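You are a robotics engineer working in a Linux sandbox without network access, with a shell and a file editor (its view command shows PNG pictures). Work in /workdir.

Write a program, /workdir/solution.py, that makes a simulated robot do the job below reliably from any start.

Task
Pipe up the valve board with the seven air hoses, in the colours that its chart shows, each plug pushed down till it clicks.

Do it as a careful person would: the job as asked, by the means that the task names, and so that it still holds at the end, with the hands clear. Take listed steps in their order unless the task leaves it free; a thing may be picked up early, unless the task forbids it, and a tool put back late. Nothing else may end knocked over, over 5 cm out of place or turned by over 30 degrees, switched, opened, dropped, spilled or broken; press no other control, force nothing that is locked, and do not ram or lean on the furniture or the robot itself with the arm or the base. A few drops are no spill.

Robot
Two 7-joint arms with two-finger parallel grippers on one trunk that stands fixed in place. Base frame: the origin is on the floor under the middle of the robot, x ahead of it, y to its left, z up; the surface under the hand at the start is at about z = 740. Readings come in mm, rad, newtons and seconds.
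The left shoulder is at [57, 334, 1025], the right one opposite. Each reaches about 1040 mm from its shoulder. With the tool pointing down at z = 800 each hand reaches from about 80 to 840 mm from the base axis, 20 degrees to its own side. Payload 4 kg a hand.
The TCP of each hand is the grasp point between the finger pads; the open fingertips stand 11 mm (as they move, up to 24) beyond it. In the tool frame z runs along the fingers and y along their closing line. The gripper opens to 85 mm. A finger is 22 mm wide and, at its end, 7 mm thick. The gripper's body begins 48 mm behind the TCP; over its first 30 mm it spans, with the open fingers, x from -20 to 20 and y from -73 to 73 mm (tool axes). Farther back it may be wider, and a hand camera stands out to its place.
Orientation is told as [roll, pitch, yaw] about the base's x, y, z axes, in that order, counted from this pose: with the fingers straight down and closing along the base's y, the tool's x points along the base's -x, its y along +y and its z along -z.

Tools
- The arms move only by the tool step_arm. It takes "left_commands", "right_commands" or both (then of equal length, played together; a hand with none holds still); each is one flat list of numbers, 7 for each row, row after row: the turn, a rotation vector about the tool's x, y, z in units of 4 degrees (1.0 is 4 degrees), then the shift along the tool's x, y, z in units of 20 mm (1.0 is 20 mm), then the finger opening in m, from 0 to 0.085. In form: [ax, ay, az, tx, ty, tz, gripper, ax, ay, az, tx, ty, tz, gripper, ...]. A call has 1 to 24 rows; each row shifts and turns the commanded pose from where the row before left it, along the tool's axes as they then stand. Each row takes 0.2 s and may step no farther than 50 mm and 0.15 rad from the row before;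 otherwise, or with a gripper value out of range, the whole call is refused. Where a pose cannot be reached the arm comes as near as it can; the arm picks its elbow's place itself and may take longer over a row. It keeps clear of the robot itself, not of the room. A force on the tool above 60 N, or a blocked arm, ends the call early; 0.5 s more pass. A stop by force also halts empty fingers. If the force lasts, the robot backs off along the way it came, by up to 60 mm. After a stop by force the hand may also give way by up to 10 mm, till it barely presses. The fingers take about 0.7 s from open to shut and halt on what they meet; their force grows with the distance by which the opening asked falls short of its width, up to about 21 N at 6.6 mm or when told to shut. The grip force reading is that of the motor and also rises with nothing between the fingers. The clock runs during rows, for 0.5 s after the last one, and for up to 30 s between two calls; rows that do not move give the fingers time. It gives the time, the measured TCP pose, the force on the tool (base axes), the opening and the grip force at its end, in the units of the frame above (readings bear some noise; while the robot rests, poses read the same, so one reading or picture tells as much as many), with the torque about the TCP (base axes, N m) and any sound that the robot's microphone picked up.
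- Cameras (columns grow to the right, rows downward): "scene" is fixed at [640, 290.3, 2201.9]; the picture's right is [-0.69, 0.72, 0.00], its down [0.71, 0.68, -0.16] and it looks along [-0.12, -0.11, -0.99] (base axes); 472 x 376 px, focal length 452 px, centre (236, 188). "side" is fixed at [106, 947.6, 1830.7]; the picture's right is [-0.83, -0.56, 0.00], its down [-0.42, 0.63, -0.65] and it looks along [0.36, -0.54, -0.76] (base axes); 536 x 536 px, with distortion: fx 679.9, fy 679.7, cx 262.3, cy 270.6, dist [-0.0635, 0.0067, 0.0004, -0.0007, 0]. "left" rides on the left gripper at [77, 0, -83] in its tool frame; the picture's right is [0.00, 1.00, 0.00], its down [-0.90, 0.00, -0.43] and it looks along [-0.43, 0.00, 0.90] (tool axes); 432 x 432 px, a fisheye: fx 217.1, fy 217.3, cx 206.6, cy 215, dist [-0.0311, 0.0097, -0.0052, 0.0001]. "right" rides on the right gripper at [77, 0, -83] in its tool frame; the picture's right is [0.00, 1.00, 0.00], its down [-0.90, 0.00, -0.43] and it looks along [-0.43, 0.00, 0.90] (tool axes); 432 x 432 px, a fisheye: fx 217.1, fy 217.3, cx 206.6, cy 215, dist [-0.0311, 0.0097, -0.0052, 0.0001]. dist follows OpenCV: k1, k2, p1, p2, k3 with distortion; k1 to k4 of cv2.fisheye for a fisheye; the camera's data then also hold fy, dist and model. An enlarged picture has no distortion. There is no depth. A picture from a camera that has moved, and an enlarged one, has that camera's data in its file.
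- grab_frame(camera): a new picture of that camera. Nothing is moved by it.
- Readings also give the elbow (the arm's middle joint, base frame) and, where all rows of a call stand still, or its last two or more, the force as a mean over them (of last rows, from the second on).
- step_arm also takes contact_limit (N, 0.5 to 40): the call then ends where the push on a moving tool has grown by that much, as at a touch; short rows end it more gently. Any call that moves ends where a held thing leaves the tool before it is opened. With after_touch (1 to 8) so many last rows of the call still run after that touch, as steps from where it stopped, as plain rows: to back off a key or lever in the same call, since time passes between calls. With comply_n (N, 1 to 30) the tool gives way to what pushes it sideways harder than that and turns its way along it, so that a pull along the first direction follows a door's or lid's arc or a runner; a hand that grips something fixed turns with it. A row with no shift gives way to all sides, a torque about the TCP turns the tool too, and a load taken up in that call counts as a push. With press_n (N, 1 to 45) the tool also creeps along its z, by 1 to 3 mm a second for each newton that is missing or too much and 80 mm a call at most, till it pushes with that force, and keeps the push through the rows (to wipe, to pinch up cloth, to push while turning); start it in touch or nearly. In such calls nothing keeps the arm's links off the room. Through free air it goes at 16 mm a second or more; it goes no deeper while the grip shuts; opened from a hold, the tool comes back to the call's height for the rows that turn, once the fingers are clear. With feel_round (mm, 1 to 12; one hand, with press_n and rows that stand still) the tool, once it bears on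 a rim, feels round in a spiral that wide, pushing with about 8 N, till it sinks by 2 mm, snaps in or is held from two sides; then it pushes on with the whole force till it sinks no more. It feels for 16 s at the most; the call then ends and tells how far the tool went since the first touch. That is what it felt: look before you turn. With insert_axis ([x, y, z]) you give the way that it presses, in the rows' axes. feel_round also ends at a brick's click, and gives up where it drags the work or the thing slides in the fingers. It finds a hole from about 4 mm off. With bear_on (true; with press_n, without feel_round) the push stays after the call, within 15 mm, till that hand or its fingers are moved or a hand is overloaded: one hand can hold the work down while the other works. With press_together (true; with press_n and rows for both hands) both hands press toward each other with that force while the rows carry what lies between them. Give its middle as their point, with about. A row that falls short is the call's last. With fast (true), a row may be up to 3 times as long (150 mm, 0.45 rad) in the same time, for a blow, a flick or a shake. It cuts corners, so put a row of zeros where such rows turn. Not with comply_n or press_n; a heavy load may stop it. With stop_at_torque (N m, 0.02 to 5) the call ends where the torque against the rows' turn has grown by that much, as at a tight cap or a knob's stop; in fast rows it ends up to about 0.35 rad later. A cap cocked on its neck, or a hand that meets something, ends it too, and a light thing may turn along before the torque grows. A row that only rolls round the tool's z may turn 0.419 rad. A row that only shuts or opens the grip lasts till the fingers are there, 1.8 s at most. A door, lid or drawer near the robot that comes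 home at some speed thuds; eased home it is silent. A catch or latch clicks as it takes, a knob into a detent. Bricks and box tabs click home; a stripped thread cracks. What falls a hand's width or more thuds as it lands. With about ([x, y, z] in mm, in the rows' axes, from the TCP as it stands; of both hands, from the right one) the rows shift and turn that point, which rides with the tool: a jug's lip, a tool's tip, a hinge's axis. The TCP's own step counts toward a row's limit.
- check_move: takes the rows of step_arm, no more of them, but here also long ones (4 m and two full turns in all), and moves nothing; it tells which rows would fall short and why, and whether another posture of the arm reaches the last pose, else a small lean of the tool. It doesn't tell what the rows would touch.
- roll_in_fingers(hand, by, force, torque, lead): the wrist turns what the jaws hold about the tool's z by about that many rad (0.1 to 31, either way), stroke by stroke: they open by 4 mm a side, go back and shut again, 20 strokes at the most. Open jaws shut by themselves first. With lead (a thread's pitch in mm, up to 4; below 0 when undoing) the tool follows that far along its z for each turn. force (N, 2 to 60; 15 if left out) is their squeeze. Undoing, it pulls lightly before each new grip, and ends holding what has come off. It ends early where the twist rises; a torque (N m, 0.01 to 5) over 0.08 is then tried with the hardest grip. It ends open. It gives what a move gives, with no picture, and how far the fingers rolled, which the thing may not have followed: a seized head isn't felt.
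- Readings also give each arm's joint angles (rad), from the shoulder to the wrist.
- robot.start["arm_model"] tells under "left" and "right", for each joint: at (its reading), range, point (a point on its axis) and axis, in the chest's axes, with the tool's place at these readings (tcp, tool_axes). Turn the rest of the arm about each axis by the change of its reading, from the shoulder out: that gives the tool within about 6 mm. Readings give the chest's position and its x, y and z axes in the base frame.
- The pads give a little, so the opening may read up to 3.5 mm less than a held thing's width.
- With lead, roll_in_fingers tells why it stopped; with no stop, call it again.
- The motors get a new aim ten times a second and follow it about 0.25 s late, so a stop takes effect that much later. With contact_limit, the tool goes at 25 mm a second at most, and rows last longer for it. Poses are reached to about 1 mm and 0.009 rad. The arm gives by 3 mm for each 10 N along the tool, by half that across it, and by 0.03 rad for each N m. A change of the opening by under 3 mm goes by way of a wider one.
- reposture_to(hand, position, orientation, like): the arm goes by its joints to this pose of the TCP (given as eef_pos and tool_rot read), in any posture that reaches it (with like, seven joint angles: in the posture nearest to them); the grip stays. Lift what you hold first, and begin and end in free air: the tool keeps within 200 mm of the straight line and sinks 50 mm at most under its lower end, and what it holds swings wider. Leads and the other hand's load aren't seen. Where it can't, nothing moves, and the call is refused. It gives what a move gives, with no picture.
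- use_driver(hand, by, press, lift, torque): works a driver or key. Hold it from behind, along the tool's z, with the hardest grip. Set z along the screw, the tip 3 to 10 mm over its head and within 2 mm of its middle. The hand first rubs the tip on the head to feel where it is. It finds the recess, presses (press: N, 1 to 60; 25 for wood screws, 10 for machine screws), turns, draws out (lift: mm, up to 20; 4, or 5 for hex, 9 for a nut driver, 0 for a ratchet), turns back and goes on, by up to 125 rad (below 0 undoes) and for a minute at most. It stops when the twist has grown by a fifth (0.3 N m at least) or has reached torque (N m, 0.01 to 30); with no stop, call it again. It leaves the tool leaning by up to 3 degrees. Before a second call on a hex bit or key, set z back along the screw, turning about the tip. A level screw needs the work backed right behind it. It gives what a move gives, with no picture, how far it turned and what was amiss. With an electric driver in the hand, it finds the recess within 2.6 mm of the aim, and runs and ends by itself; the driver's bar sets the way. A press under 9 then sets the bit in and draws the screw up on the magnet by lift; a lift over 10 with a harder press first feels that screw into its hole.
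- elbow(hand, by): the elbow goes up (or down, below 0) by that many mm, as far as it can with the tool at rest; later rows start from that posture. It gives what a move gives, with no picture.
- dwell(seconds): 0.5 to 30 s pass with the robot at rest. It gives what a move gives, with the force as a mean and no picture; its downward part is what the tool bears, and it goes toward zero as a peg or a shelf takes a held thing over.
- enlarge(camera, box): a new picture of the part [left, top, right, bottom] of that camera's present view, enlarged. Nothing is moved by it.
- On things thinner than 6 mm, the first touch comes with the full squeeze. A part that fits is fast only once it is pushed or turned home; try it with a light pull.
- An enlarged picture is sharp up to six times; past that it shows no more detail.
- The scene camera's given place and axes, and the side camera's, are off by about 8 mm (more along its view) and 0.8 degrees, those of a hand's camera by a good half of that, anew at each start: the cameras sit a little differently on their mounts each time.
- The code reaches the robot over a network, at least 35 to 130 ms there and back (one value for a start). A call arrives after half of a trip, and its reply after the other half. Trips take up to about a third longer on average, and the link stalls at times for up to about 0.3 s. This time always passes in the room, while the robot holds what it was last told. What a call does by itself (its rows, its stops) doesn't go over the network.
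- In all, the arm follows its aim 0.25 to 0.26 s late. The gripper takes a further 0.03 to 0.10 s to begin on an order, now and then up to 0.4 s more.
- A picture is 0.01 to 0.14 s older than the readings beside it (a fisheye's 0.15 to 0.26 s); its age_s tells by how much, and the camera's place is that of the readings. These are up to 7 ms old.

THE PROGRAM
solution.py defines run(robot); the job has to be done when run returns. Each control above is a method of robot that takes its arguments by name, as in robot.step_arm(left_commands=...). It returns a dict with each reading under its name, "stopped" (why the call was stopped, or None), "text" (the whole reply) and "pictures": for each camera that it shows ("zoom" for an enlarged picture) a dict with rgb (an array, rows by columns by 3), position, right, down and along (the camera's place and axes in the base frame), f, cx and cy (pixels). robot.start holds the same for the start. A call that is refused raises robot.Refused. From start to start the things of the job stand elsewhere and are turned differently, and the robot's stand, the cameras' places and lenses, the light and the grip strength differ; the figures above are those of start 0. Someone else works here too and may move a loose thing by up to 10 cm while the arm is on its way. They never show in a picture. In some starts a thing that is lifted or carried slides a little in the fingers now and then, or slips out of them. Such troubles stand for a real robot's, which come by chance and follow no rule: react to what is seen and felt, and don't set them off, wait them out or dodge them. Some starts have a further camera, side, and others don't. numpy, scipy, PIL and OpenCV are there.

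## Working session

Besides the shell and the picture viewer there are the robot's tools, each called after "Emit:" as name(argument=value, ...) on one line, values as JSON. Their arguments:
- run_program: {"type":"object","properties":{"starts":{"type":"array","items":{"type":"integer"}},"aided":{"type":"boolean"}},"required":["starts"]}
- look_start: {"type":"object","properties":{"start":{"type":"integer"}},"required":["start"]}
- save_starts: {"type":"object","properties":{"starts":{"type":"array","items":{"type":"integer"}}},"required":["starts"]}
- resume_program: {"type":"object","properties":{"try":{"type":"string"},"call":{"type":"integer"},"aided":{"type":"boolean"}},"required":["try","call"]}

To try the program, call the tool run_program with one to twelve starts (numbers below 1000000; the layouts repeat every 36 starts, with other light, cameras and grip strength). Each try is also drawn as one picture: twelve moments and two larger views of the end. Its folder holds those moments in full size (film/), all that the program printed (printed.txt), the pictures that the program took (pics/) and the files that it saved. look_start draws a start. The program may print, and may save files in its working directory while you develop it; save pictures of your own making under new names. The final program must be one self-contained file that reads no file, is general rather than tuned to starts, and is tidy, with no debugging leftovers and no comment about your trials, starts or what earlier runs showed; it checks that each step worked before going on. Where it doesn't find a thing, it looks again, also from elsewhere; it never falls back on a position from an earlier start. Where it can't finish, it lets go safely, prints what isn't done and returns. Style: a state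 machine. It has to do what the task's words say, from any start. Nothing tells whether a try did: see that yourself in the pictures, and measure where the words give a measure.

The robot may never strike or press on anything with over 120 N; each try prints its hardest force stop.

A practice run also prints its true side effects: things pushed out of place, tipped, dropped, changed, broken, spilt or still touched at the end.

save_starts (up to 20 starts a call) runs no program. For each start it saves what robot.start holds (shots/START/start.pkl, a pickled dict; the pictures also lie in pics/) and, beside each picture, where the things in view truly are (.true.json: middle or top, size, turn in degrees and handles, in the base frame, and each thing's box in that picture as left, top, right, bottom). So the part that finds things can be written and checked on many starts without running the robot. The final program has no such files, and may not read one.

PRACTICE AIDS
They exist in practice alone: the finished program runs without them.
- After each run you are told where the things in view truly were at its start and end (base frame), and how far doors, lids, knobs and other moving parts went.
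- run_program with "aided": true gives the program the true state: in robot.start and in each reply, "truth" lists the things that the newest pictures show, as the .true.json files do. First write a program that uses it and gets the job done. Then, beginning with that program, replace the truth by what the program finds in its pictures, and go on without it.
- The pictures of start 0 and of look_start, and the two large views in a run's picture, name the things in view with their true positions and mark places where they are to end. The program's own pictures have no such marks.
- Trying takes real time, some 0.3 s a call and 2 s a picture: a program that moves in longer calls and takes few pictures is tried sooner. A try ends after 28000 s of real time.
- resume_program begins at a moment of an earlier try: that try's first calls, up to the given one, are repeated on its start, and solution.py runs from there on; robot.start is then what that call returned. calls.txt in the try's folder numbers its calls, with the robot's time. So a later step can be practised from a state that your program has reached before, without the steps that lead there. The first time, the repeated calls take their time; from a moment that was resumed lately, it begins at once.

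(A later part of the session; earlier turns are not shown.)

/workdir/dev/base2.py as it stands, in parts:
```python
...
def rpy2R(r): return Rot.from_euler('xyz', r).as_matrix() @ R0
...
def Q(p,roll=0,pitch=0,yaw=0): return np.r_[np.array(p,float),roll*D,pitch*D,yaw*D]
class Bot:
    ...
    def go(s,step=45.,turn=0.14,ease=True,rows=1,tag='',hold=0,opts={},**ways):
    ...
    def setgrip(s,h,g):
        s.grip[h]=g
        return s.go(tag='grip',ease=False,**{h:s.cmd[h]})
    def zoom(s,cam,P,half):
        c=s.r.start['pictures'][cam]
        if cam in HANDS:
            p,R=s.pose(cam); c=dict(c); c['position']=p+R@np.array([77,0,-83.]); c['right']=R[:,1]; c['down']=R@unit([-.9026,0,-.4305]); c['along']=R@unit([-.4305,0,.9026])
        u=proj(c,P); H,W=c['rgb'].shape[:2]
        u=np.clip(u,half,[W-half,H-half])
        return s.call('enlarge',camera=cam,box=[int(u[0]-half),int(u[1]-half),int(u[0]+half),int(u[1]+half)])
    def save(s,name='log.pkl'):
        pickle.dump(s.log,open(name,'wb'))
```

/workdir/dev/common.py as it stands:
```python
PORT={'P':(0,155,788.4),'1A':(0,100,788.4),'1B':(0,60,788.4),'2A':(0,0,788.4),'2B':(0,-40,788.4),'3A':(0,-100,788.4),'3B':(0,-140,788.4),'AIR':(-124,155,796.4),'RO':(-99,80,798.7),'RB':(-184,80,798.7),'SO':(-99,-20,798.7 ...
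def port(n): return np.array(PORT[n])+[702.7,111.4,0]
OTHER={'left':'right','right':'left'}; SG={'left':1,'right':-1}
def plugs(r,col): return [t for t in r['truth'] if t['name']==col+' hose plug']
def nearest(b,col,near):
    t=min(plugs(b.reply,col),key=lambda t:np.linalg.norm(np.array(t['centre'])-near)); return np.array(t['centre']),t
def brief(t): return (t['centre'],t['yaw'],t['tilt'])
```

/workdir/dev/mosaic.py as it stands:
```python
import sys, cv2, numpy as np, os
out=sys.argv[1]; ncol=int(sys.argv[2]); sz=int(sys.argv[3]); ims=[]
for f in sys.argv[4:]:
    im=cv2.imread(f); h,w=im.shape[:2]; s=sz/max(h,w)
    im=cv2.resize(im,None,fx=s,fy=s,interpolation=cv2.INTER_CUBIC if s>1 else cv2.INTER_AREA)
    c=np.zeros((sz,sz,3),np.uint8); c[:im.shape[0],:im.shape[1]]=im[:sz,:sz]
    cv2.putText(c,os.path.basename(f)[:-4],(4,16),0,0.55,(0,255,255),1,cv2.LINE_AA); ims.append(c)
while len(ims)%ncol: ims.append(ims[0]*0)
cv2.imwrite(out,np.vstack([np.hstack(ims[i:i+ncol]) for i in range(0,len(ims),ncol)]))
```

Emit:
run_program(starts=[0], aided=true)

```text
start 0: the program ran to its end; ended at 64 s after 76 calls; force stops 0; side effects: none; picture: runs/008_start0/film.png
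truly, at the start (base frame, mm): red air hose middle [450.0, 495.0, 743.0]; red hose plug middle [413.0, 388.0, 746.0], turned 170.0 degrees; red hose plug middle [452.0, 381.0, 746.0], turned -9.0 degrees; blue air hose middle [527.0, 491.0, 743.0]; blue hose plug middle [537.0, 378.0, 746.0], turned -165.0 degrees; blue hose plug middle [575.0, 389.0, 746.0], turned 16.0 degrees; blue air hose middle [585.0, -247.0, 743.0]; blue hose plug middle [593.0, -133.0, 746.0], turned 165.0 degrees; blue hose plug middle [632.0, -143.0, 746.0], turned -14.0 degrees; blue air hose middle [786.0, 474.0, 743.0]; blue hose plug middle [761.0, 363.0, 746.0], turned 177.0 degrees; blue hose plug middle [800.0, 361.0, 746.0], turned -2.0 degrees; white air hose middle [510.0, -247.0, 743.0]; white hose plug middle [486.0, -136.0, 746.0], turned -178.0 degrees; white hose plug middle [526.0, -134.0, 746.0], turned -178.0 degrees; white air hose middle [628.0, 518.0, 743.0]
truly, at the end (base frame, mm): red air hose middle [629.0, 284.0, 799.0]; red hose plug middle [579.0, 265.0, 808.0], turned -154.0 degrees; red hose plug middle [514.0, 331.0, 747.0], turned -118.0 degrees; blue air hose middle [527.0, 491.0, 743.0]; blue hose plug middle [537.0, 378.0, 747.0], turned -167.0 degrees; blue hose plug middle [575.0, 389.0, 746.0], turned 16.0 degrees; blue air hose middle [585.0, -247.0, 743.0]; blue hose plug middle [593.0, -133.0, 746.0], turned 165.0 degrees; blue hose plug middle [632.0, -143.0, 746.0], turned -14.0 degrees; blue air hose middle [786.0, 474.0, 743.0]; blue hose plug middle [761.0, 363.0, 746.0], turned 177.0 degrees; blue hose plug middle [800.0, 361.0, 746.0], turned -2.0 degrees; white air hose middle [510.0, -247.0, 743.0]; white hose plug middle [486.0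, -136.0, 746.0], turned -178.0 degrees; white hose plug middle [526.0, -134.0, 746.0], turned -178.0 degrees; white air hose middle [628.0, 518.0, 743.0]
 push l [565. 260. 831.] [  0. -30.  20.] err [-0.9 -0.3  4. ] 0.002 F [-0.2, 0.4, 3.7] op 13.0 20.7
       [0, 0, 0] ([579.0, 265.0, 816.0], -155.0, 2)
 51.7   57 push l [565. 260. 829.] [  0. -30.  20.] err [-1.  -0.4  4. ] 0.004 F [-0.2, 1.0, 4.2] op 13.0 20.6
       [0, 0, 0] ([579.0, 265.0, 814.0], -155.0, 2)
 52.5   58 push l [565. 260. 827.] [  0. -30.  20.] err [-0.7 -0.5  5.1] 0.004 F [-1.3, 0.8, 7.1] op 13.0 20.9
       [0, 0, 0] ([579.0, 265.0, 813.0], -155.0, 2)
 53.2   58 push l [565. 260. 825.] [  0. -30.  20.] err [-0.4 -0.5  6. ] 0.006 F [-2.9, 1.1, 10.4] op 13.0 20.9
       [0, 0, 0] ([580.0, 265.0, 812.0], -154.0, 0)
 53.9   59 push l [565. 260. 823.] [  0. -30.  20.] err [-0.4 -0.5  7.7] 0.007 F [-2.2, 1.5, 10.3] op 13.0 20.7
       [0, 0, 0] ([580.0, 265.0, 812.0], -154.0, 1)
  >> heard: snap
 54.7   60 push l [565. 260. 821.] [  0. -30.  20.] err [-0.2 -0.4  6.5] 0.007 F [-0.8, 0.5, 9.1] op 13.0 20.8
       [0, 0, 0] ([580.0, 265.0, 809.0], -154.0, 0)
 55.5   61 more l [565. 260. 820.] [  0. -30.  20.] err [-0.1 -0.1  6.7] 0.007 F [-0.1, -0.3, 9.0] op 13.0 20.8
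       ([580.0, 265.0, 808.0], -154.0, 0)
 56.2   61 more l [565. 260. 819.] [  0. -30.  20.] err [-0.1 -0.1  7.4] 0.01 F [-0.1, 0.7, 9.7] op 13.0 21.0
       ([580.0, 265.0, 808.0], -154.0, 0)
 57.0   62 pull l [565. 260. 821.] [  0. -30.  20.] err [-0.  -0.1  5.4] 0.008 F [-0.4, -0.3, 6.7] op 13.0 21.0
       ([580.0, 265.0, 808.0], -154.0, 0)
 57.7   62 pull l [565. 260. 823.] [  0. -30.  20.] err [-0.   0.   3.4] 0.006 F [0.9, -0.6, 5.2] op 13.0 21.0
       ([580.0, 265.0, 808.0], -154.0, 0)
 58.5   63 pull l [565. 260. 825.] [  0. -30.  20.] err [0.1 0.  1.5] 0.003 F [2.7, -0.7, -0.4] op 13.0 21.0
       ([580.0, 265.0, 808.0], -154.0, 0)
 59.2   64 pull l [565. 260. 827.] [  0. -30.  20.] err [-0.1 -0.1 -0.4] 0.003 F [4.5, 1.6, -3.3] op 13.0 20.7
       ([580.0, 265.0, 808.0], -154.0, 1)
 60.0   64 pull l [565. 260. 829.] [  0. -30.  20.] err [-0.5 -0.1 -2.3] 0.007 F [5.2, -0.7, -6.7] op 13.0 20.9
       ([579.0, 265.0, 808.0], -154.0, 1)
 60.7   65 pull l [565. 260. 831.] [  0. -30.  20.] err [-0.6 -0.2 -4.2] 0.007 F [4.7, 1.0, -8.4] op 13.0 21.0
       ([579.0, 265.0, 808.0], -154.0, 2)
 62.1   66 grip l [565. 260. 831.] [  0. -30.  20.] err [-0.6 -0.2 -4.2] 0.008 F [1.1, 0.5, 1.1] op 29.5 0.0
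 63.6   66  l [525. 260. 911.] [  0. -30.  20.] err [-1.6  0.7  0.7] 0.006 F [0.0, 1.0, -0.6] op 29.5 0.2
[([579.0, 265.0, 808.0], -154.0, 2), ([514.0, 331.0, 747.0], -118.0, 87)]
```

```bash
cd /workdir; python3 - <<'EOF'
L=open('/workdir/runs/008_start0/printed.txt').read().split('\n')
import re
for i,l in enumerate(L[:110]):
    if 'push' in l: print(re.sub(r'\[ +0\. -30\. +20\.\]','',l[16:]).split(' op')[0], L[i+1].strip())
    elif 'heard' in l or 'STOP' in l or l.startswith('(['): print(l)
EOF
P=runs/008_start0/pics; python3 dev/mosaic.py v/a.png 5 380 $(ls $P/*.png | grep -v 000_)
```

```text
([578.0, 266.0, 826.0], -158.0, 1)
l [571. 260. 841.]  err [-0.5  0.2 -0.1] 0.005 F [-0.4, 0.3, -0.3] [6, 0, 0] ([586.0, 265.0, 821.0], -158.0, 1)
l [571. 260. 839.]  err [-0.6 -0.4  0.2] 0.004 F [0.8, 0.0, 1.2] [6, 0, 0] ([585.0, 265.0, 820.0], -158.0, 1)
l [571. 260. 837.]  err [-0.6 -0.4  2.2] 0.004 F [-1.1, -0.8, 4.4] [6, 0, 0] ([585.0, 265.0, 819.0], -158.0, 1)
l [571. 260. 835.]  err [-0.5 -0.5  4.1] 0.004 F [-1.8, -0.7, 7.4] [6, 0, 0] ([585.0, 265.0, 819.0], -158.0, 1)
l [571. 260. 833.]  err [-0.  -0.7  5.9] 0.008 F [-2.1, -0.3, 10.1] [6, 0, 0] ([586.0, 265.0, 819.0], -158.0, 2)
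l [568. 260. 841.]  err [0.7 0.3 0.6] 0.003 F [0.5, 0.1, 0.2] [3, 0, 0] ([583.0, 266.0, 822.0], -158.0, 2)
l [568. 260. 839.]  err [-0.  -0.6  0.2] 0.004 F [-0.2, -0.7, 1.4] [3, 0, 0] ([583.0, 265.0, 820.0], -158.0, 2)
l [568. 260. 837.]  err [-0.6 -0.4  1.5] 0.004 F [-1.0, 0.9, 4.1] [3, 0, 0] ([582.0, 265.0, 819.0], -158.0, 2)
l [568. 260. 835.]  err [-1.4  0.   0.4] 0.005 F [-1.7, 1.4, 4.5] [3, 0, 0] ([581.0, 265.0, 816.0], -158.0, 3)
l [568. 260. 833.]  err [-1.3  0.2  0.5] 0.005 F [-2.7, -0.6, 4.1] [3, 0, 0] ([582.0, 265.0, 814.0], -158.0, 4)
l [568. 260. 831.]  err [-1.3  0.1  2.1] 0.003 F [-2.0, 1.1, 6.9] [3, 0, 0] ([582.0, 265.0, 814.0], -158.0, 4)
l [568. 260. 829.]  err [-0.9  0.2  3.5] 0.004 F [-3.0, 3.1, 7.4] [3, 0, 0] ([582.0, 265.0, 813.0], -158.0, 5)
l [568. 260. 827.]  err [-0.9  0.   4.8] 0.008 F [-2.3, 2.4, 11.6] [3, 0, 0] ([582.0, 265.0, 813.0], -158.0, 5)
l [567. 260. 841.]  err [-1.5 -1.8  0.2] 0.004 F [-0.2, 0.3, 0.3] [2, 0, 0] ([580.0, 264.0, 822.0], -158.0, 3)
l [567. 260. 839.]  err [-1.9 -0.7  0.1] 0.004 F [0.0, 0.6, 0.4] [2, 0, 0] ([580.0, 265.0, 820.0], -158.0, 3)
l [567. 260. 837.]  err [-1.4 -0.8  0.4] 0.004 F [0.2, 0.4, 1.1] [2, 0, 0] ([580.0, 265.0, 818.0], -157.0, 2)
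l [567. 260. 835.]  err [-1.5 -0.6  1. ] 0.003 F [-0.3, 0.0, 1.8] [2, 0, 0] ([580.0, 265.0, 817.0], -157.0, 2)
l [567. 260. 833.]  err [-1.4 -0.4  0.9] 0.003 F [-1.5, -0.4, 2.6] [2, 0, 0] ([581.0, 265.0, 815.0], -157.0, 2)
l [567. 260. 831.]  err [-1.5 -0.4  1.9] 0.002 F [-1.5, -0.3, 5.2] [2, 0, 0] ([581.0, 265.0, 814.0], -157.0, 2)
l [567. 260. 829.]  err [-1.1 -0.3  3.3] 0.004 F [-2.6, 0.6, 6.7] [2, 0, 0] ([581.0, 265.0, 813.0], -158.0, 2)
l [567. 260. 827.]  err [-1.2 -0.2  4.4] 0.006 F [-1.6, 2.2, 9.9] [2, 0, 0] ([581.0, 265.0, 812.0], -157.0, 2)
l [567. 260. 825.]  err [-0.7 -0.4  5.7] 0.008 F [-3.0, 1.3, 12.1] [2, 0, 0] ([581.0, 265.0, 812.0], -157.0, 3)
l [567. 260. 823.]  err [-0.2 -0.1  7.2] 0.01 F [-2.9, 1.0, 14.5] [2, 0, 0] ([582.0, 265.0, 811.0], -157.0, 5)
  >> heard: snap
l [567. 260. 821.]  err [-0.4  0.1  6.7] 0.011 F [-1.6, 1.0, 12.4] [2, 0, 0] ([581.0, 265.0, 809.0], -157.0, 5)
  >> heard: pop
l [566. 260. 841.]  err [-0.9 -1.2  1.1] 0.005 F [0.3, -0.5, -0.5] [1, 0, 0] ([580.0, 264.0, 823.0], -157.0, 3)
l [566. 260. 839.]  err [-1.2 -0.3  0.9] 0.003 F [0.3, -0.3, -0.7] [1, 0, 0] ([580.0, 265.0, 821.0], -157.0, 3)
l [566. 260. 837.]  err [-1.2 -0.6  1. ] 0.003 F [0.4, -0.4, 0.4] [1, 0, 0] ([580.0, 265.0, 819.0], -157.0, 3)
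l [566. 260. 835.]  err [-0.8 -0.8  1.3] 0.006 F [-3.1, 0.1, 1.7] [1, 0, 0] ([580.0, 265.0, 817.0], -157.0, 1)
l [566. 260. 833.]  err [-1.2 -0.3  2.7] 0.004 F [-1.4, 0.9, 3.0] [1, 0, 0] ([580.0, 265.0, 816.0], -157.0, 1)
l [566. 260. 831.]  err [-1.  -0.7  2.8] 0.003 F [-1.8, 1.4, 3.2] [1, 0, 0] ([580.0, 265.0, 814.0], -157.0, 1)
l [566. 260. 829.]  err [-1.2 -0.7  3.6] 0.006 F [-1.5, 1.9, 5.8] [1, 0, 0] ([580.0, 265.0, 813.0], -157.0, 1)
l [566. 260. 827.]  err [-1.  -0.6  5.1] 0.005 F [-3.3, 1.8, 7.8] [1, 0, 0] ([580.0, 265.0, 813.0], -157.0, 1)
l [566. 260. 825.]  err [-0.4 -0.4  6.5] 0.004 F [-2.2, 1.8, 9.5] [1, 0, 0] ([581.0, 265.0, 812.0], -157.0, 2)
l [566. 260. 823.]  err [ 0.1 -0.5  7.6] 0.009 F [-2.1, 1.1, 11.3] [1, 0, 0] ([581.0, 265.0, 812.0], -157.0, 3)
l [566. 260. 821.]  err [0.8 0.  9.1] 0.01 F [-2.9, 0.7, 13.6] [1, 0, 0] ([582.0, 265.0, 811.0], -157.0, 4)
l [565. 260. 841.]  err [-0.9 -0.3  1.4] 0.005 F [0.8, 0.2, 0.5] [0, 0, 0] ([579.0, 265.0, 823.0], -156.0, 2)
l [565. 260. 839.]  err [-1.7 -0.8  1.1] 0.003 F [-0.3, 0.0, 0.0] [0, 0, 0] ([578.0, 265.0, 821.0], -156.0, 2)
l [565. 260. 837.]  err [-0.7 -0.3  0.5] 0.003 F [0.1, -0.6, 0.8] [0, 0, 0] ([579.0, 265.0, 818.0], -155.0, 2)
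l [565. 260. 835.]  err [-0.7 -0.2  2.5] 0.005 F [-0.7, 0.2, -0.3] [0, 0, 0] ([579.0, 265.0, 818.0], -155.0, 2)
l [565. 260. 833.]  err [-0.8 -0.2  2.4] 0.003 F [-0.3, 0.1, 3.2] [0, 0, 0] ([579.0, 265.0, 817.0], -155.0, 2)
l [565. 260. 831.]  err [-0.9 -0.3  4. ] 0.002 F [-0.2, 0.4, 3.7] [0, 0, 0] ([579.0, 265.0, 816.0], -155.0, 2)
l [565. 260. 829.]  err [-1.  -0.4  4. ] 0.004 F [-0.2, 1.0, 4.2] [0, 0, 0] ([579.0, 265.0, 814.0], -155.0, 2)
l [565. 260. 827.]  err [-0.7 -0.5  5.1] 0.004 F [-1.3, 0.8, 7.1] [0, 0, 0] ([579.0, 265.0, 813.0], -155.0, 2)
l [565. 260. 825.]  err [-0.4 -0.5  6. ] 0.006 F [-2.9, 1.1, 10.4] [0, 0, 0] ([580.0, 265.0, 812.0], -154.0, 0)
l [565. 260. 823.]  err [-0.4 -0.5  7.7] 0.007 F [-2.2, 1.5, 10.3] [0, 0, 0] ([580.0, 265.0, 812.0], -154.0, 1)
  >> heard: snap
l [565. 260. 821.]  err [-0.2 -0.4  6.5] 0.007 F [-0.8, 0.5, 9.1] [0, 0, 0] ([580.0, 265.0, 809.0], -154.0, 0)
```

View /workdir/v/a.png

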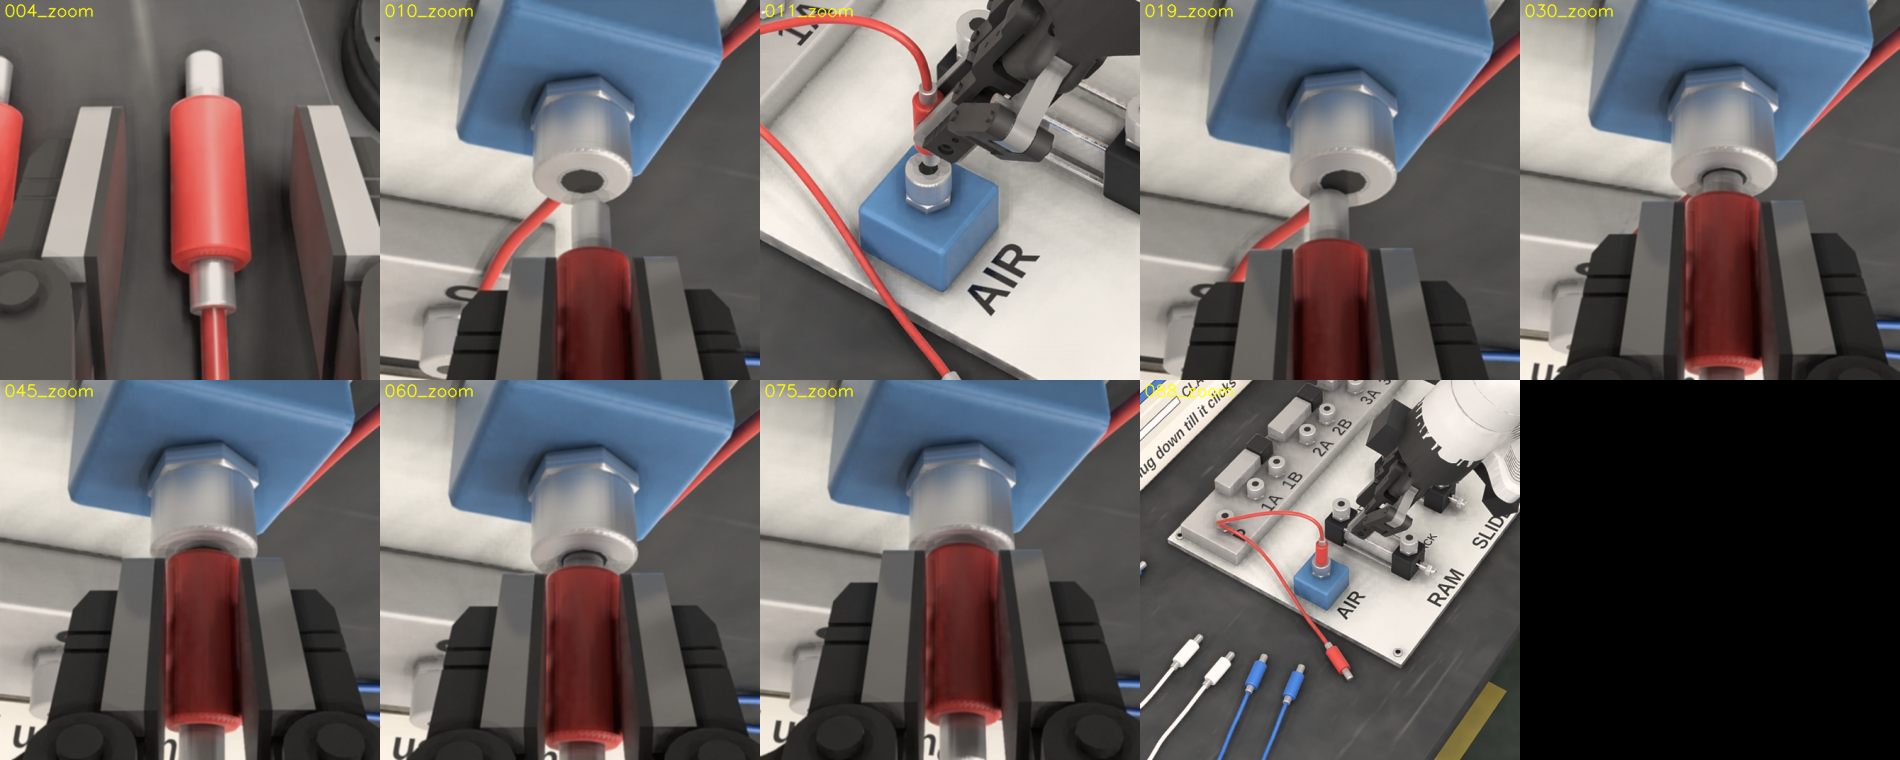

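```bash
cd /workdir/dev && tail -3 ../runs/008_start0/calls.txt && cat > p3.py <<'EOF'
PHI=30*D
AT=np.array([np.sin(PHI),0,np.cos(PHI)]); NT=np.array([np.cos(PHI),0,-np.sin(PHI)])
CT=np.array([-11,0,24.])+12*NT+3*AT
TIPC=np.array([24,0,18.5])
def at(P,C,pitch,yaw):
    q=Q(P,0,pitch,yaw); q[:3]-=rpy2R(q[3:])@C; return q
def run(robot):
    b=Bot(robot)
    try:
        A='left';B='right'; col='red'
        P=np.array([514,331,746.5]); yaw=152
        b.grip[A]=0.022
        b.go(left=[b.cmd[A]+[0,0,60,0,0,0],at(P+[0,0,150],TIPC,0,90),at(P+[0,0,70],TIPC,0,yaw)],right=Q([500,-200,1000],0,-60,-250))
        b.zoom(A,P,50)
        b.go(left=at(P,TIPC,0,yaw),step=15)
        b.zoom(A,P,50)
        b.setgrip(A,0)
        b.zoom(A,P,50)
        H=np.array([690,200,940.])
        b.grip[B]=0.03
        b.go(left=[at(P+[0,0,150],TIPC,0,yaw),at(H,TIPC,60,100)],right=at(H+[0,-70,-10],CT,-60,-260))
        b.zoom(A,H,50); b.zoom(B,H,50); b.zoom('side',H,90); print(brief(nearest(b,col,H)[1]))
        b.go(right=at(H,CT,-60,-260),step=20)
        b.zoom(A,H,50); b.zoom(B,H,50); print(brief(nearest(b,col,H)[1]))
        b.setgrip(B,0); print(brief(nearest(b,col,H)[1]))
        b.zoom(A,H,50); b.zoom(B,H,50); b.zoom('side',H,50)
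        b.setgrip(A,0.022); print(brief(nearest(b,col,H)[1]))
        b.go(left=b.cmd[A]+[-20,100,70,0,0,0])
        b.zoom(B,H,50)
        T=port('2A')+[0.9,-1.15,0]
        b.go(right=at(T+[0,0,34],CT,-30,-270),step=30)
        b.zoom(B,T+[0,0,20],50); print(T,brief(nearest(b,col,T)[1]))
        b.go(right=at(T+[0,0,-5],CT,-30,-270),step=4,ease=False,opts=dict(contact_limit=18))
        b.zoom(B,T+[0,0,20],50); print(T,brief(nearest(b,col,T)[1]))
        b.go(right=at(T+[0,0,11],CT,-30,-270))
        b.setgrip(B,0.024)
        b.go(right=b.cmd[B]+[0,-60,100,0,0,0])
        b.zoom('side',T,100); b.zoom('scene',T,70)
    finally: b.save()
EOF
cat base2.py common.py p3.py > ../solution.py
```

```text
74 62.1 s step_arm
75 63.6 s step_arm
76 63.7 s enlarge
```

Emit:
resume_program(try="008_start0", call=75, aided=true)

```text
start 0: the program crashed; ended at 69 s after 1 calls; force stops 0; side effects: none; picture: runs/009_start0/film.png
truly, at the start (base frame, mm): red air hose middle [450.0, 495.0, 743.0]; red hose plug middle [413.0, 388.0, 746.0], turned 170.0 degrees; red hose plug middle [452.0, 381.0, 746.0], turned -9.0 degrees; blue air hose middle [527.0, 491.0, 743.0]; blue hose plug middle [537.0, 378.0, 746.0], turned -165.0 degrees; blue hose plug middle [575.0, 389.0, 746.0], turned 16.0 degrees; blue air hose middle [585.0, -247.0, 743.0]; blue hose plug middle [593.0, -133.0, 746.0], turned 165.0 degrees; blue hose plug middle [632.0, -143.0, 746.0], turned -14.0 degrees; blue air hose middle [786.0, 474.0, 743.0]; blue hose plug middle [761.0, 363.0, 746.0], turned 177.0 degrees; blue hose plug middle [800.0, 361.0, 746.0], turned -2.0 degrees; white air hose middle [510.0, -247.0, 743.0]; white hose plug middle [486.0, -136.0,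 746.0], turned -178.0 degrees; white hose plug middle [526.0, -134.0, 746.0], turned -178.0 degrees; white air hose middle [628.0, 518.0, 743.0]
truly, at the end (base frame, mm): red air hose middle [629.0, 284.0, 799.0]; red hose plug middle [579.0, 265.0, 808.0], turned -154.0 degrees; red hose plug middle [514.0, 331.0, 747.0], turned -118.0 degrees; blue air hose middle [527.0, 491.0, 743.0]; blue hose plug middle [537.0, 378.0, 747.0], turned -167.0 degrees; blue hose plug middle [575.0, 389.0, 746.0], turned 16.0 degrees; blue air hose middle [585.0, -247.0, 743.0]; blue hose plug middle [593.0, -133.0, 746.0], turned 165.0 degrees; blue hose plug middle [632.0, -143.0, 746.0], turned -14.0 degrees; blue air hose middle [786.0, 474.0, 743.0]; blue hose plug middle [761.0, 363.0, 746.0], turned 177.0 degrees; blue hose plug middle [800.0, 361.0, 746.0], turned -2.0 degrees; white air hose middle [510.0, -247.0, 743.0]; white hose plug middle [486.0, -136.0, 746.0], turned -178.0 degrees; white hose plug middle [526.0, -134.0, 746.0], turned -178.0 degrees; white air hose middle [628.0, 518.0, 743.0]
  >> right hand out of reach, approached as far as the arm can: row 23 (row 23: joint 6 at its end (1 is at the shoulder); short by 5.0 mm and 0.14 rad)
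Traceback (most recent call last):
  File "solution.py", line 103, in run
    b.go(left=[b.cmd[A]+[0,0,60,0,0,0],at(P+[0,0,150],TIPC,0,90),at(P+[0,0,70],TIPC,0,yaw)],right=Q([500,-200,1000],0,-60,-250))
    ~~~~^^^^^^^^^^^^^^^^^^^^^^^^^^^^^^^^^^^^^^^^^^^^^^^^^^^^^^^^^^^^^^^^^^^^^^^^^^^^^^^^^^^^^^^^^^^^^^^^^^^^^^^^^^^^^^^^^^^^^^^^
  File "solution.py", line 67, in go
    r=s.play({h:np.column_stack([np.interp(u*cum[h][-1],cum[h],c) for c in w.T]) for h,w in ways.items()},**opts)
  File "solution.py", line 45, in play
    if 'out of reach' in r['text']: raise RuntimeError('reach')
                                    ^^^^^^^^^^^^^^^^^^^^^^^^^^^
RuntimeError: reach
```

```bash
cd /workdir; ls; ls runs dev; cat dev/base2.py; cat dev/common.py; cat dev/p3.py
```

```text
dev
pics
runs
shots
solution.py
start0
v
dev:
an1.py
an2.py
an3.py
ba.pkl
base.py
base2.py
common.py
e1.py
e2.py
e3.py
mosaic.py
obs.pkl
p1.py
p2.py
p3.py

runs:
003_start0
004_start0
005_start0
006_start0
007_start0
008_start0
009_start0
import numpy as np, cv2, pickle, time
from scipy.spatial.transform import Rotation as Rot
R0 = np.diag([-1.0, 1.0, -1.0]); D=np.pi/180; UP=np.array([0,0,1.])
def rpy2R(r): return Rot.from_euler('xyz', r).as_matrix() @ R0
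def R2rpy(R,near=0):
    e=Rot.from_matrix(R @ R0.T).as_euler('xyz'); e[2]+=2*np.pi*np.round((near-e[2])/2/np.pi); return e
def rv(v): return Rot.from_rotvec(v).as_matrix()
def logR(R): return Rot.from_matrix(R).as_rotvec()
def unit(v):
    v=np.asarray(v,float); return v/np.linalg.norm(v)
def proj(c,P):
    d=np.asarray(P,float)-c['position']
    x,y,z=d@c['right'],d@c['down'],d@c['along']
    if c.get('model')=='fisheye':
        r=np.hypot(x,y); t=np.arctan2(r,z); k=c['dist']
        td=t*(1+k[0]*t**2+k[1]*t**4+k[2]*t**6+k[3]*t**8)
        return np.stack([c['cx']+c['f']*td*x/r,c['cy']+c['fy']*td*y/r],-1)
    return np.stack([c['cx']+c['f']*x/z,c['cy']+c.get('fy',c['f'])*y/z],-1)
HANDS=('left','right')
def Q(p,roll=0,pitch=0,yaw=0): return np.r_[np.array(p,float),roll*D,pitch*D,yaw*D]
class Bot:
    def __init__(s, robot):
        s.r=robot; s.last=robot.start; s.log=[]; s.t0=time.time()
        s.grip={h:min(0.085,robot.start[h+'_opening']/1000) for h in HANDS}
        s.cmd={h:np.r_[robot.start[h+'_eef_pos'],robot.start[h+'_tool_rot']] for h in HANDS}
    def pose(s,h): return np.array(s.last[h+'_eef_pos']), rpy2R(s.last[h+'_tool_rot'])
    def call(s,name,**k):
        r=getattr(s.r,name)(**k)
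        if 'left_eef_pos' in r: s.last=r
        s.log.append((name,k,r)); s.reply=r
        for l in r['text'].split('\n'):
            if 'heard' in l or 'out of reach' in l or 'felt' in l or 'first touch' in l: print('  >>',l)
        if r['stopped']: print('  STOP',r['stopped'][:110])
        return r
    def play(s,tracks,**k):
        n=len(next(iter(tracks.values())))
        for i in range(0,n,24):
            args={}
            for h,tr in tracks.items():
                q=s.cmd[h]; rows=[]
                for t in tr[i:i+24]:
                    R=rpy2R(q[3:]); rows+=list(logR(R.T@rpy2R(t[3:]))/(4*D))+list(R.T@(t[:3]-q[:3])/20)+[s.grip[h]]; q=t
                args[h+'_commands']=[float(x) for x in rows]
            r=s.call('step_arm',**args,**k)
            if 'out of reach' in r['text']: raise RuntimeError('reach')
            for h,tr in tracks.items():
                if r['stopped']:
                    pts=np.array([s.cmd[h]]+list(tr[i:i+24])); u=np.linspace(0,len(pts)-1,2000)
                    fine=np.column_stack([np.interp(u,np.arange(len(pts)),c) for c in pts.T])
                    s.cmd[h]=fine[np.argmin(np.linalg.norm(fine[:,:3]-r[h+'_eef_pos'],axis=1))]
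                else: s.cmd[h]=np.array(tr[i:i+24][-1])
            if r['stopped']: break
        return r
    def go(s,step=45.,turn=0.14,ease=True,rows=1,tag='',hold=0,opts={},**ways):
        ways={h:np.array([s.cmd[h]]+(list(w) if isinstance(w,list) else [w])) for h,w in ways.items()}
        cum={}
        for h,w in ways.items():
            d=np.diff(w,axis=0); cost=np.maximum(np.linalg.norm(d[:,:3],axis=1)/step,np.linalg.norm(d[:,3:],axis=1)/turn)+1e-9
            cum[h]=np.r_[0,np.cumsum(cost)]
        L=max(c[-1] for c in cum.values())
        ramp=np.array([0.3,0.65]) if ease else np.array([])
        n=max(rows,int(np.ceil(L-1e-6+2*(len(ramp)-ramp.sum()))))
        v=np.ones(n)
        for i,x in enumerate(ramp):
            if i<n: v[i]=min(v[i],x); v[-1-i]=min(v[-1-i],x)
        u=np.r_[np.cumsum(v)/v.sum(),np.ones(hold)]
        r=s.play({h:np.column_stack([np.interp(u*cum[h][-1],cum[h],c) for c in w.T]) for h,w in ways.items()},**opts)
        for h in ways:
            p,R=s.pose(h)
            print('%5.1f %4.0f'%(r['clock'],time.time()-s.t0),tag,h[0],np.round(s.cmd[h][:3]),np.round(s.cmd[h][3:]/D),'err',np.round(p-s.cmd[h][:3],1),np.round(np.linalg.norm(logR(R@rpy2R(s.cmd[h][3:]).T)),3),'F',r[h+'_wrist_force'],'op',r[h+'_opening'],r[h+'_gripper_force'])
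        return r
    def setgrip(s,h,g):
        s.grip[h]=g
        return s.go(tag='grip',ease=False,**{h:s.cmd[h]})
    def zoom(s,cam,P,half):
        c=s.r.start['pictures'][cam]
        if cam in HANDS:
            p,R=s.pose(cam); c=dict(c); c['position']=p+R@np.array([77,0,-83.]); c['right']=R[:,1]; c['down']=R@unit([-.9026,0,-.4305]); c['along']=R@unit([-.4305,0,.9026])
        u=proj(c,P); H,W=c['rgb'].shape[:2]
        u=np.clip(u,half,[W-half,H-half])
        return s.call('enlarge',camera=cam,box=[int(u[0]-half),int(u[1]-half),int(u[0]+half),int(u[1]+half)])
    def save(s,name='log.pkl'):
        pickle.dump(s.log,open(name,'wb'))
PORT={'P':(0,155,788.4),'1A':(0,100,788.4),'1B':(0,60,788.4),'2A':(0,0,788.4),'2B':(0,-40,788.4),'3A':(0,-100,788.4),'3B':(0,-140,788.4),'AIR':(-124,155,796.4),'RO':(-99,80,798.7),'RB':(-184,80,798.7),'SO':(-99,-20,798.7),'SB':(-164,-20,798.7),'CO':(-99,-120,798.7),'CB':(-144,-120,798.7)}
def port(n): return np.array(PORT[n])+[702.7,111.4,0]
OTHER={'left':'right','right':'left'}; SG={'left':1,'right':-1}
def plugs(r,col): return [t for t in r['truth'] if t['name']==col+' hose plug']
def nearest(b,col,near):
    t=min(plugs(b.reply,col),key=lambda t:np.linalg.norm(np.array(t['centre'])-near)); return np.array(t['centre']),t
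def brief(t): return (t['centre'],t['yaw'],t['tilt'])
PHI=30*D
AT=np.array([np.sin(PHI),0,np.cos(PHI)]); NT=np.array([np.cos(PHI),0,-np.sin(PHI)])
CT=np.array([-11,0,24.])+12*NT+3*AT
TIPC=np.array([24,0,18.5])
def at(P,C,pitch,yaw):
    q=Q(P,0,pitch,yaw); q[:3]-=rpy2R(q[3:])@C; return q
def run(robot):
    b=Bot(robot)
    try:
        A='left';B='right'; col='red'
        P=np.array([514,331,746.5]); yaw=152
        b.grip[A]=0.022
        b.go(left=[b.cmd[A]+[0,0,60,0,0,0],at(P+[0,0,150],TIPC,0,90),at(P+[0,0,70],TIPC,0,yaw)],right=Q([500,-200,1000],0,-60,-250))
        b.zoom(A,P,50)
        b.go(left=at(P,TIPC,0,yaw),step=15)
        b.zoom(A,P,50)
        b.setgrip(A,0)
        b.zoom(A,P,50)
        H=np.array([690,200,940.])
        b.grip[B]=0.03
        b.go(left=[at(P+[0,0,150],TIPC,0,yaw),at(H,TIPC,60,100)],right=at(H+[0,-70,-10],CT,-60,-260))
        b.zoom(A,H,50); b.zoom(B,H,50); b.zoom('side',H,90); print(brief(nearest(b,col,H)[1]))
        b.go(right=at(H,CT,-60,-260),step=20)
        b.zoom(A,H,50); b.zoom(B,H,50); print(brief(nearest(b,col,H)[1]))
        b.setgrip(B,0); print(brief(nearest(b,col,H)[1]))
        b.zoom(A,H,50); b.zoom(B,H,50); b.zoom('side',H,50)
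        b.setgrip(A,0.022); print(brief(nearest(b,col,H)[1]))
        b.go(left=b.cmd[A]+[-20,100,70,0,0,0])
        b.zoom(B,H,50)
        T=port('2A')+[0.9,-1.15,0]
        b.go(right=at(T+[0,0,34],CT,-30,-270),step=30)
        b.zoom(B,T+[0,0,20],50); print(T,brief(nearest(b,col,T)[1]))
        b.go(right=at(T+[0,0,-5],CT,-30,-270),step=4,ease=False,opts=dict(contact_limit=18))
        b.zoom(B,T+[0,0,20],50); print(T,brief(nearest(b,col,T)[1]))
        b.go(right=at(T+[0,0,11],CT,-30,-270))
        b.setgrip(B,0.024)
        b.go(right=b.cmd[B]+[0,-60,100,0,0,0])
        b.zoom('side',T,100); b.zoom('scene',T,70)
    finally: b.save()
```

View /workdir/start0/pics/000_side.png

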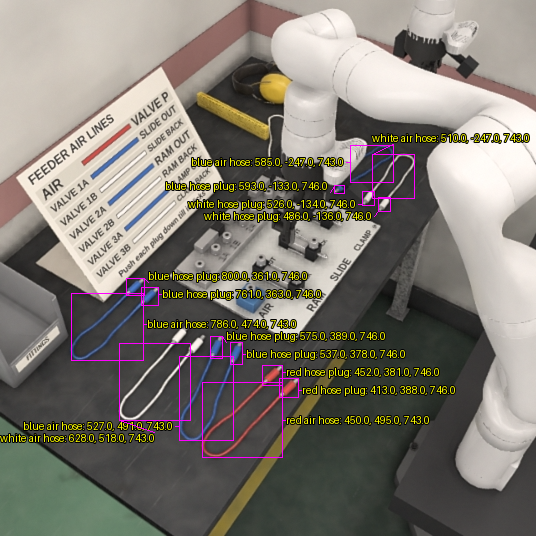

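```bash
cd /workdir; sed -i 's/right=Q(\[500,-200,1000\],0,-60,-250))/right=[Q([480,-150,1050],0,0,-180),Q([520,-150,1000],0,-30,-260)])/' dev/p3.py; cat dev/base2.py dev/common.py dev/p3.py > solution.py; python3 - <<'E'
import pickle
s=pickle.load(open('shots/0/start.pkl','rb'))
print(s.keys())
import pprint
pprint.pprint(s['arm_model'])
E
```

```text
dict_keys(['stopped', 'text', 'clock', 'left_eef_pos', 'left_tool_rot', 'left_wrist_force', 'left_wrist_torque', 'left_opening', 'left_gripper_force', 'left_joint angles', 'left_elbow', 'right_eef_pos', 'right_tool_rot', 'right_wrist_force', 'right_wrist_torque', 'right_opening', 'right_gripper_force', 'right_joint angles', 'right_elbow', 'chest position', 'chest axes', 'pictures', 'arm_model'])
{'left': {'at': [-0.59935,
                 0.41085,
                 -1.05732,
                 1.50674,
                 0.35884,
                 1.43169,
                 2.66913],
          'axis': [[0.0, 0.0, -1.0],
                   [-0.5641, 0.8257, 0.0],
                   [0.3298, 0.2253, 0.9168],
                   [0.3823, 0.856, -0.3479],
                   [0.8825, -0.4499, -0.1372],
                   [0.4542, 0.8909, 0.0],
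                   [0.0013, -0.0007, -1.0]],
          'point': [[60.0, 330.0, -128.4],
                    [57.0, 334.4, 0.0],
                    [122.8, 387.1, 192.9],
                    [189.7, 429.0, 388.0],
                    [371.2, 329.8, 361.6],
                    [464.6, 282.0, 347.0],
                    [464.8, 281.7, 179.6]],
          'range': [[-3.05433, 3.05433],
                    [-2.19911, 2.19911],
                    [-3.05433, 3.05433],
                    [0.03491, 2.53073],
                    [-3.05433, 3.05433],
                    [-2.04204, 2.04204],
                    [-3.05433, 3.05433]],
          'slides': [False, False, False, False, False, False, False],
          'tcp': [464.9, 281.6, 37.5],
          'tool_axes': [[-1.0, -0.001, -0.0013],
                        [-0.001, 1.0, -0.0007],
                        [0.0013, -0.0007, -1.0]]},
 'right': {'at': [0.27681,
                  0.37001,
                  -0.38624,
                  1.35019,
                  0.13771,
                  1.44758,
                  2.48587],
           'axis': [[0.0, 0.0, 1.0],
                    [-0.2733, 0.9619, 0.0],
                    [-0.3478, -0.0988, -0.9323],
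                    [-0.5909, 0.7951, 0.1362],
                    [-0.7864, -0.6054, 0.1228],
                    [-0.6101, 0.7924, -0.0001],
                    [-0.0001, 0.0, 1.0]],
           'point': [[60.0, -330.0, -128.4],
                     [61.5, -335.2, 0.0],
                     [136.4, -320.5, 196.1],
                     [205.8, -294.7, 393.2],
                     [365.9, -163.4, 368.4],
                     [449.1, -99.1, 355.4],
                     [449.0, -99.0, 188.0]],
           'range': [[-3.05433, 3.05433],
                     [-2.19911, 2.19911],
                     [-3.05433, 3.05433],
                     [0.03491, 2.53073],
                     [-3.05433, 3.05433],
                     [-2.04204, 2.04204],
                     [-3.05433, 3.05433]],
           'slides': [False, False, False, False, False, False, False],
           'tcp': [449.1, -99.0, 45.9],
           'tool_axes': [[-1.0, -0.0004, -0.0001],
                         [-0.0004, 1.0, 0.0],
                         [0.0001, 0.0, -1.0]]}}
```

Emit:
resume_program(try="008_start0", call=75, aided=true)

```text
start 0: the program crashed; ended at 72 s after 2 calls; force stops 0; side effects: none; picture: runs/010_start0/film.png
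truly, at the start (base frame, mm): red air hose middle [450.0, 495.0, 743.0]; red hose plug middle [413.0, 388.0, 746.0], turned 170.0 degrees; red hose plug middle [452.0, 381.0, 746.0], turned -9.0 degrees; blue air hose middle [527.0, 491.0, 743.0]; blue hose plug middle [537.0, 378.0, 746.0], turned -165.0 degrees; blue hose plug middle [575.0, 389.0, 746.0], turned 16.0 degrees; blue air hose middle [585.0, -247.0, 743.0]; blue hose plug middle [593.0, -133.0, 746.0], turned 165.0 degrees; blue hose plug middle [632.0, -143.0, 746.0], turned -14.0 degrees; blue air hose middle [786.0, 474.0, 743.0]; blue hose plug middle [761.0, 363.0, 746.0], turned 177.0 degrees; blue hose plug middle [800.0, 361.0, 746.0], turned -2.0 degrees; white air hose middle [510.0, -247.0, 743.0]; white hose plug middle [486.0, -136.0, 746.0], turned -178.0 degrees; white hose plug middle [526.0, -134.0, 746.0], turned -178.0 degrees; white air hose middle [628.0, 518.0, 743.0]
truly, at the end (base frame, mm): red air hose middle [629.0, 284.0, 799.0]; red hose plug middle [579.0, 265.0, 808.0], turned -154.0 degrees; red hose plug middle [514.0, 331.0, 747.0], turned -118.0 degrees; blue air hose middle [527.0, 491.0, 743.0]; blue hose plug middle [537.0, 378.0, 747.0], turned -167.0 degrees; blue hose plug middle [575.0, 389.0, 746.0], turned 16.0 degrees; blue air hose middle [585.0, -247.0, 743.0]; blue hose plug middle [593.0, -133.0, 746.0], turned 165.0 degrees; blue hose plug middle [632.0, -143.0, 746.0], turned -14.0 degrees; blue air hose middle [786.0, 474.0, 743.0]; blue hose plug middle [761.0, 363.0, 746.0], turned 177.0 degrees; blue hose plug middle [800.0, 361.0, 746.0], turned -2.0 degrees; white air hose middle [510.0, -247.0, 743.0]; white hose plug middle [486.0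, -136.0, 746.0], turned -178.0 degrees; white hose plug middle [526.0, -134.0, 746.0], turned -178.0 degrees; white air hose middle [628.0, 518.0, 743.0]
 71.9    4  l [493. 342. 835.] [  0.   0. 152.] err [ 1.1 -1.6  0. ] 0.006 F [1.5, -0.9, 0.6] op 21.7 0.1
 71.9    4  r [ 520. -150. 1000.] [   0.  -30. -260.] err [-1.6  0.2  2.2] 0.004 F [-0.3, 0.4, -0.2] op 85.1 0.0
Traceback (most recent call last):
  File "solution.py", line 104, in run
    b.zoom(A,P,50)
    ~~~~~~^^^^^^^^
  File "solution.py", line 76, in zoom
    c=s.r.start['pictures'][cam]
      ~~~~~~~~~~~~~~~~~~~~~^^^^^
KeyError: 'left'
```

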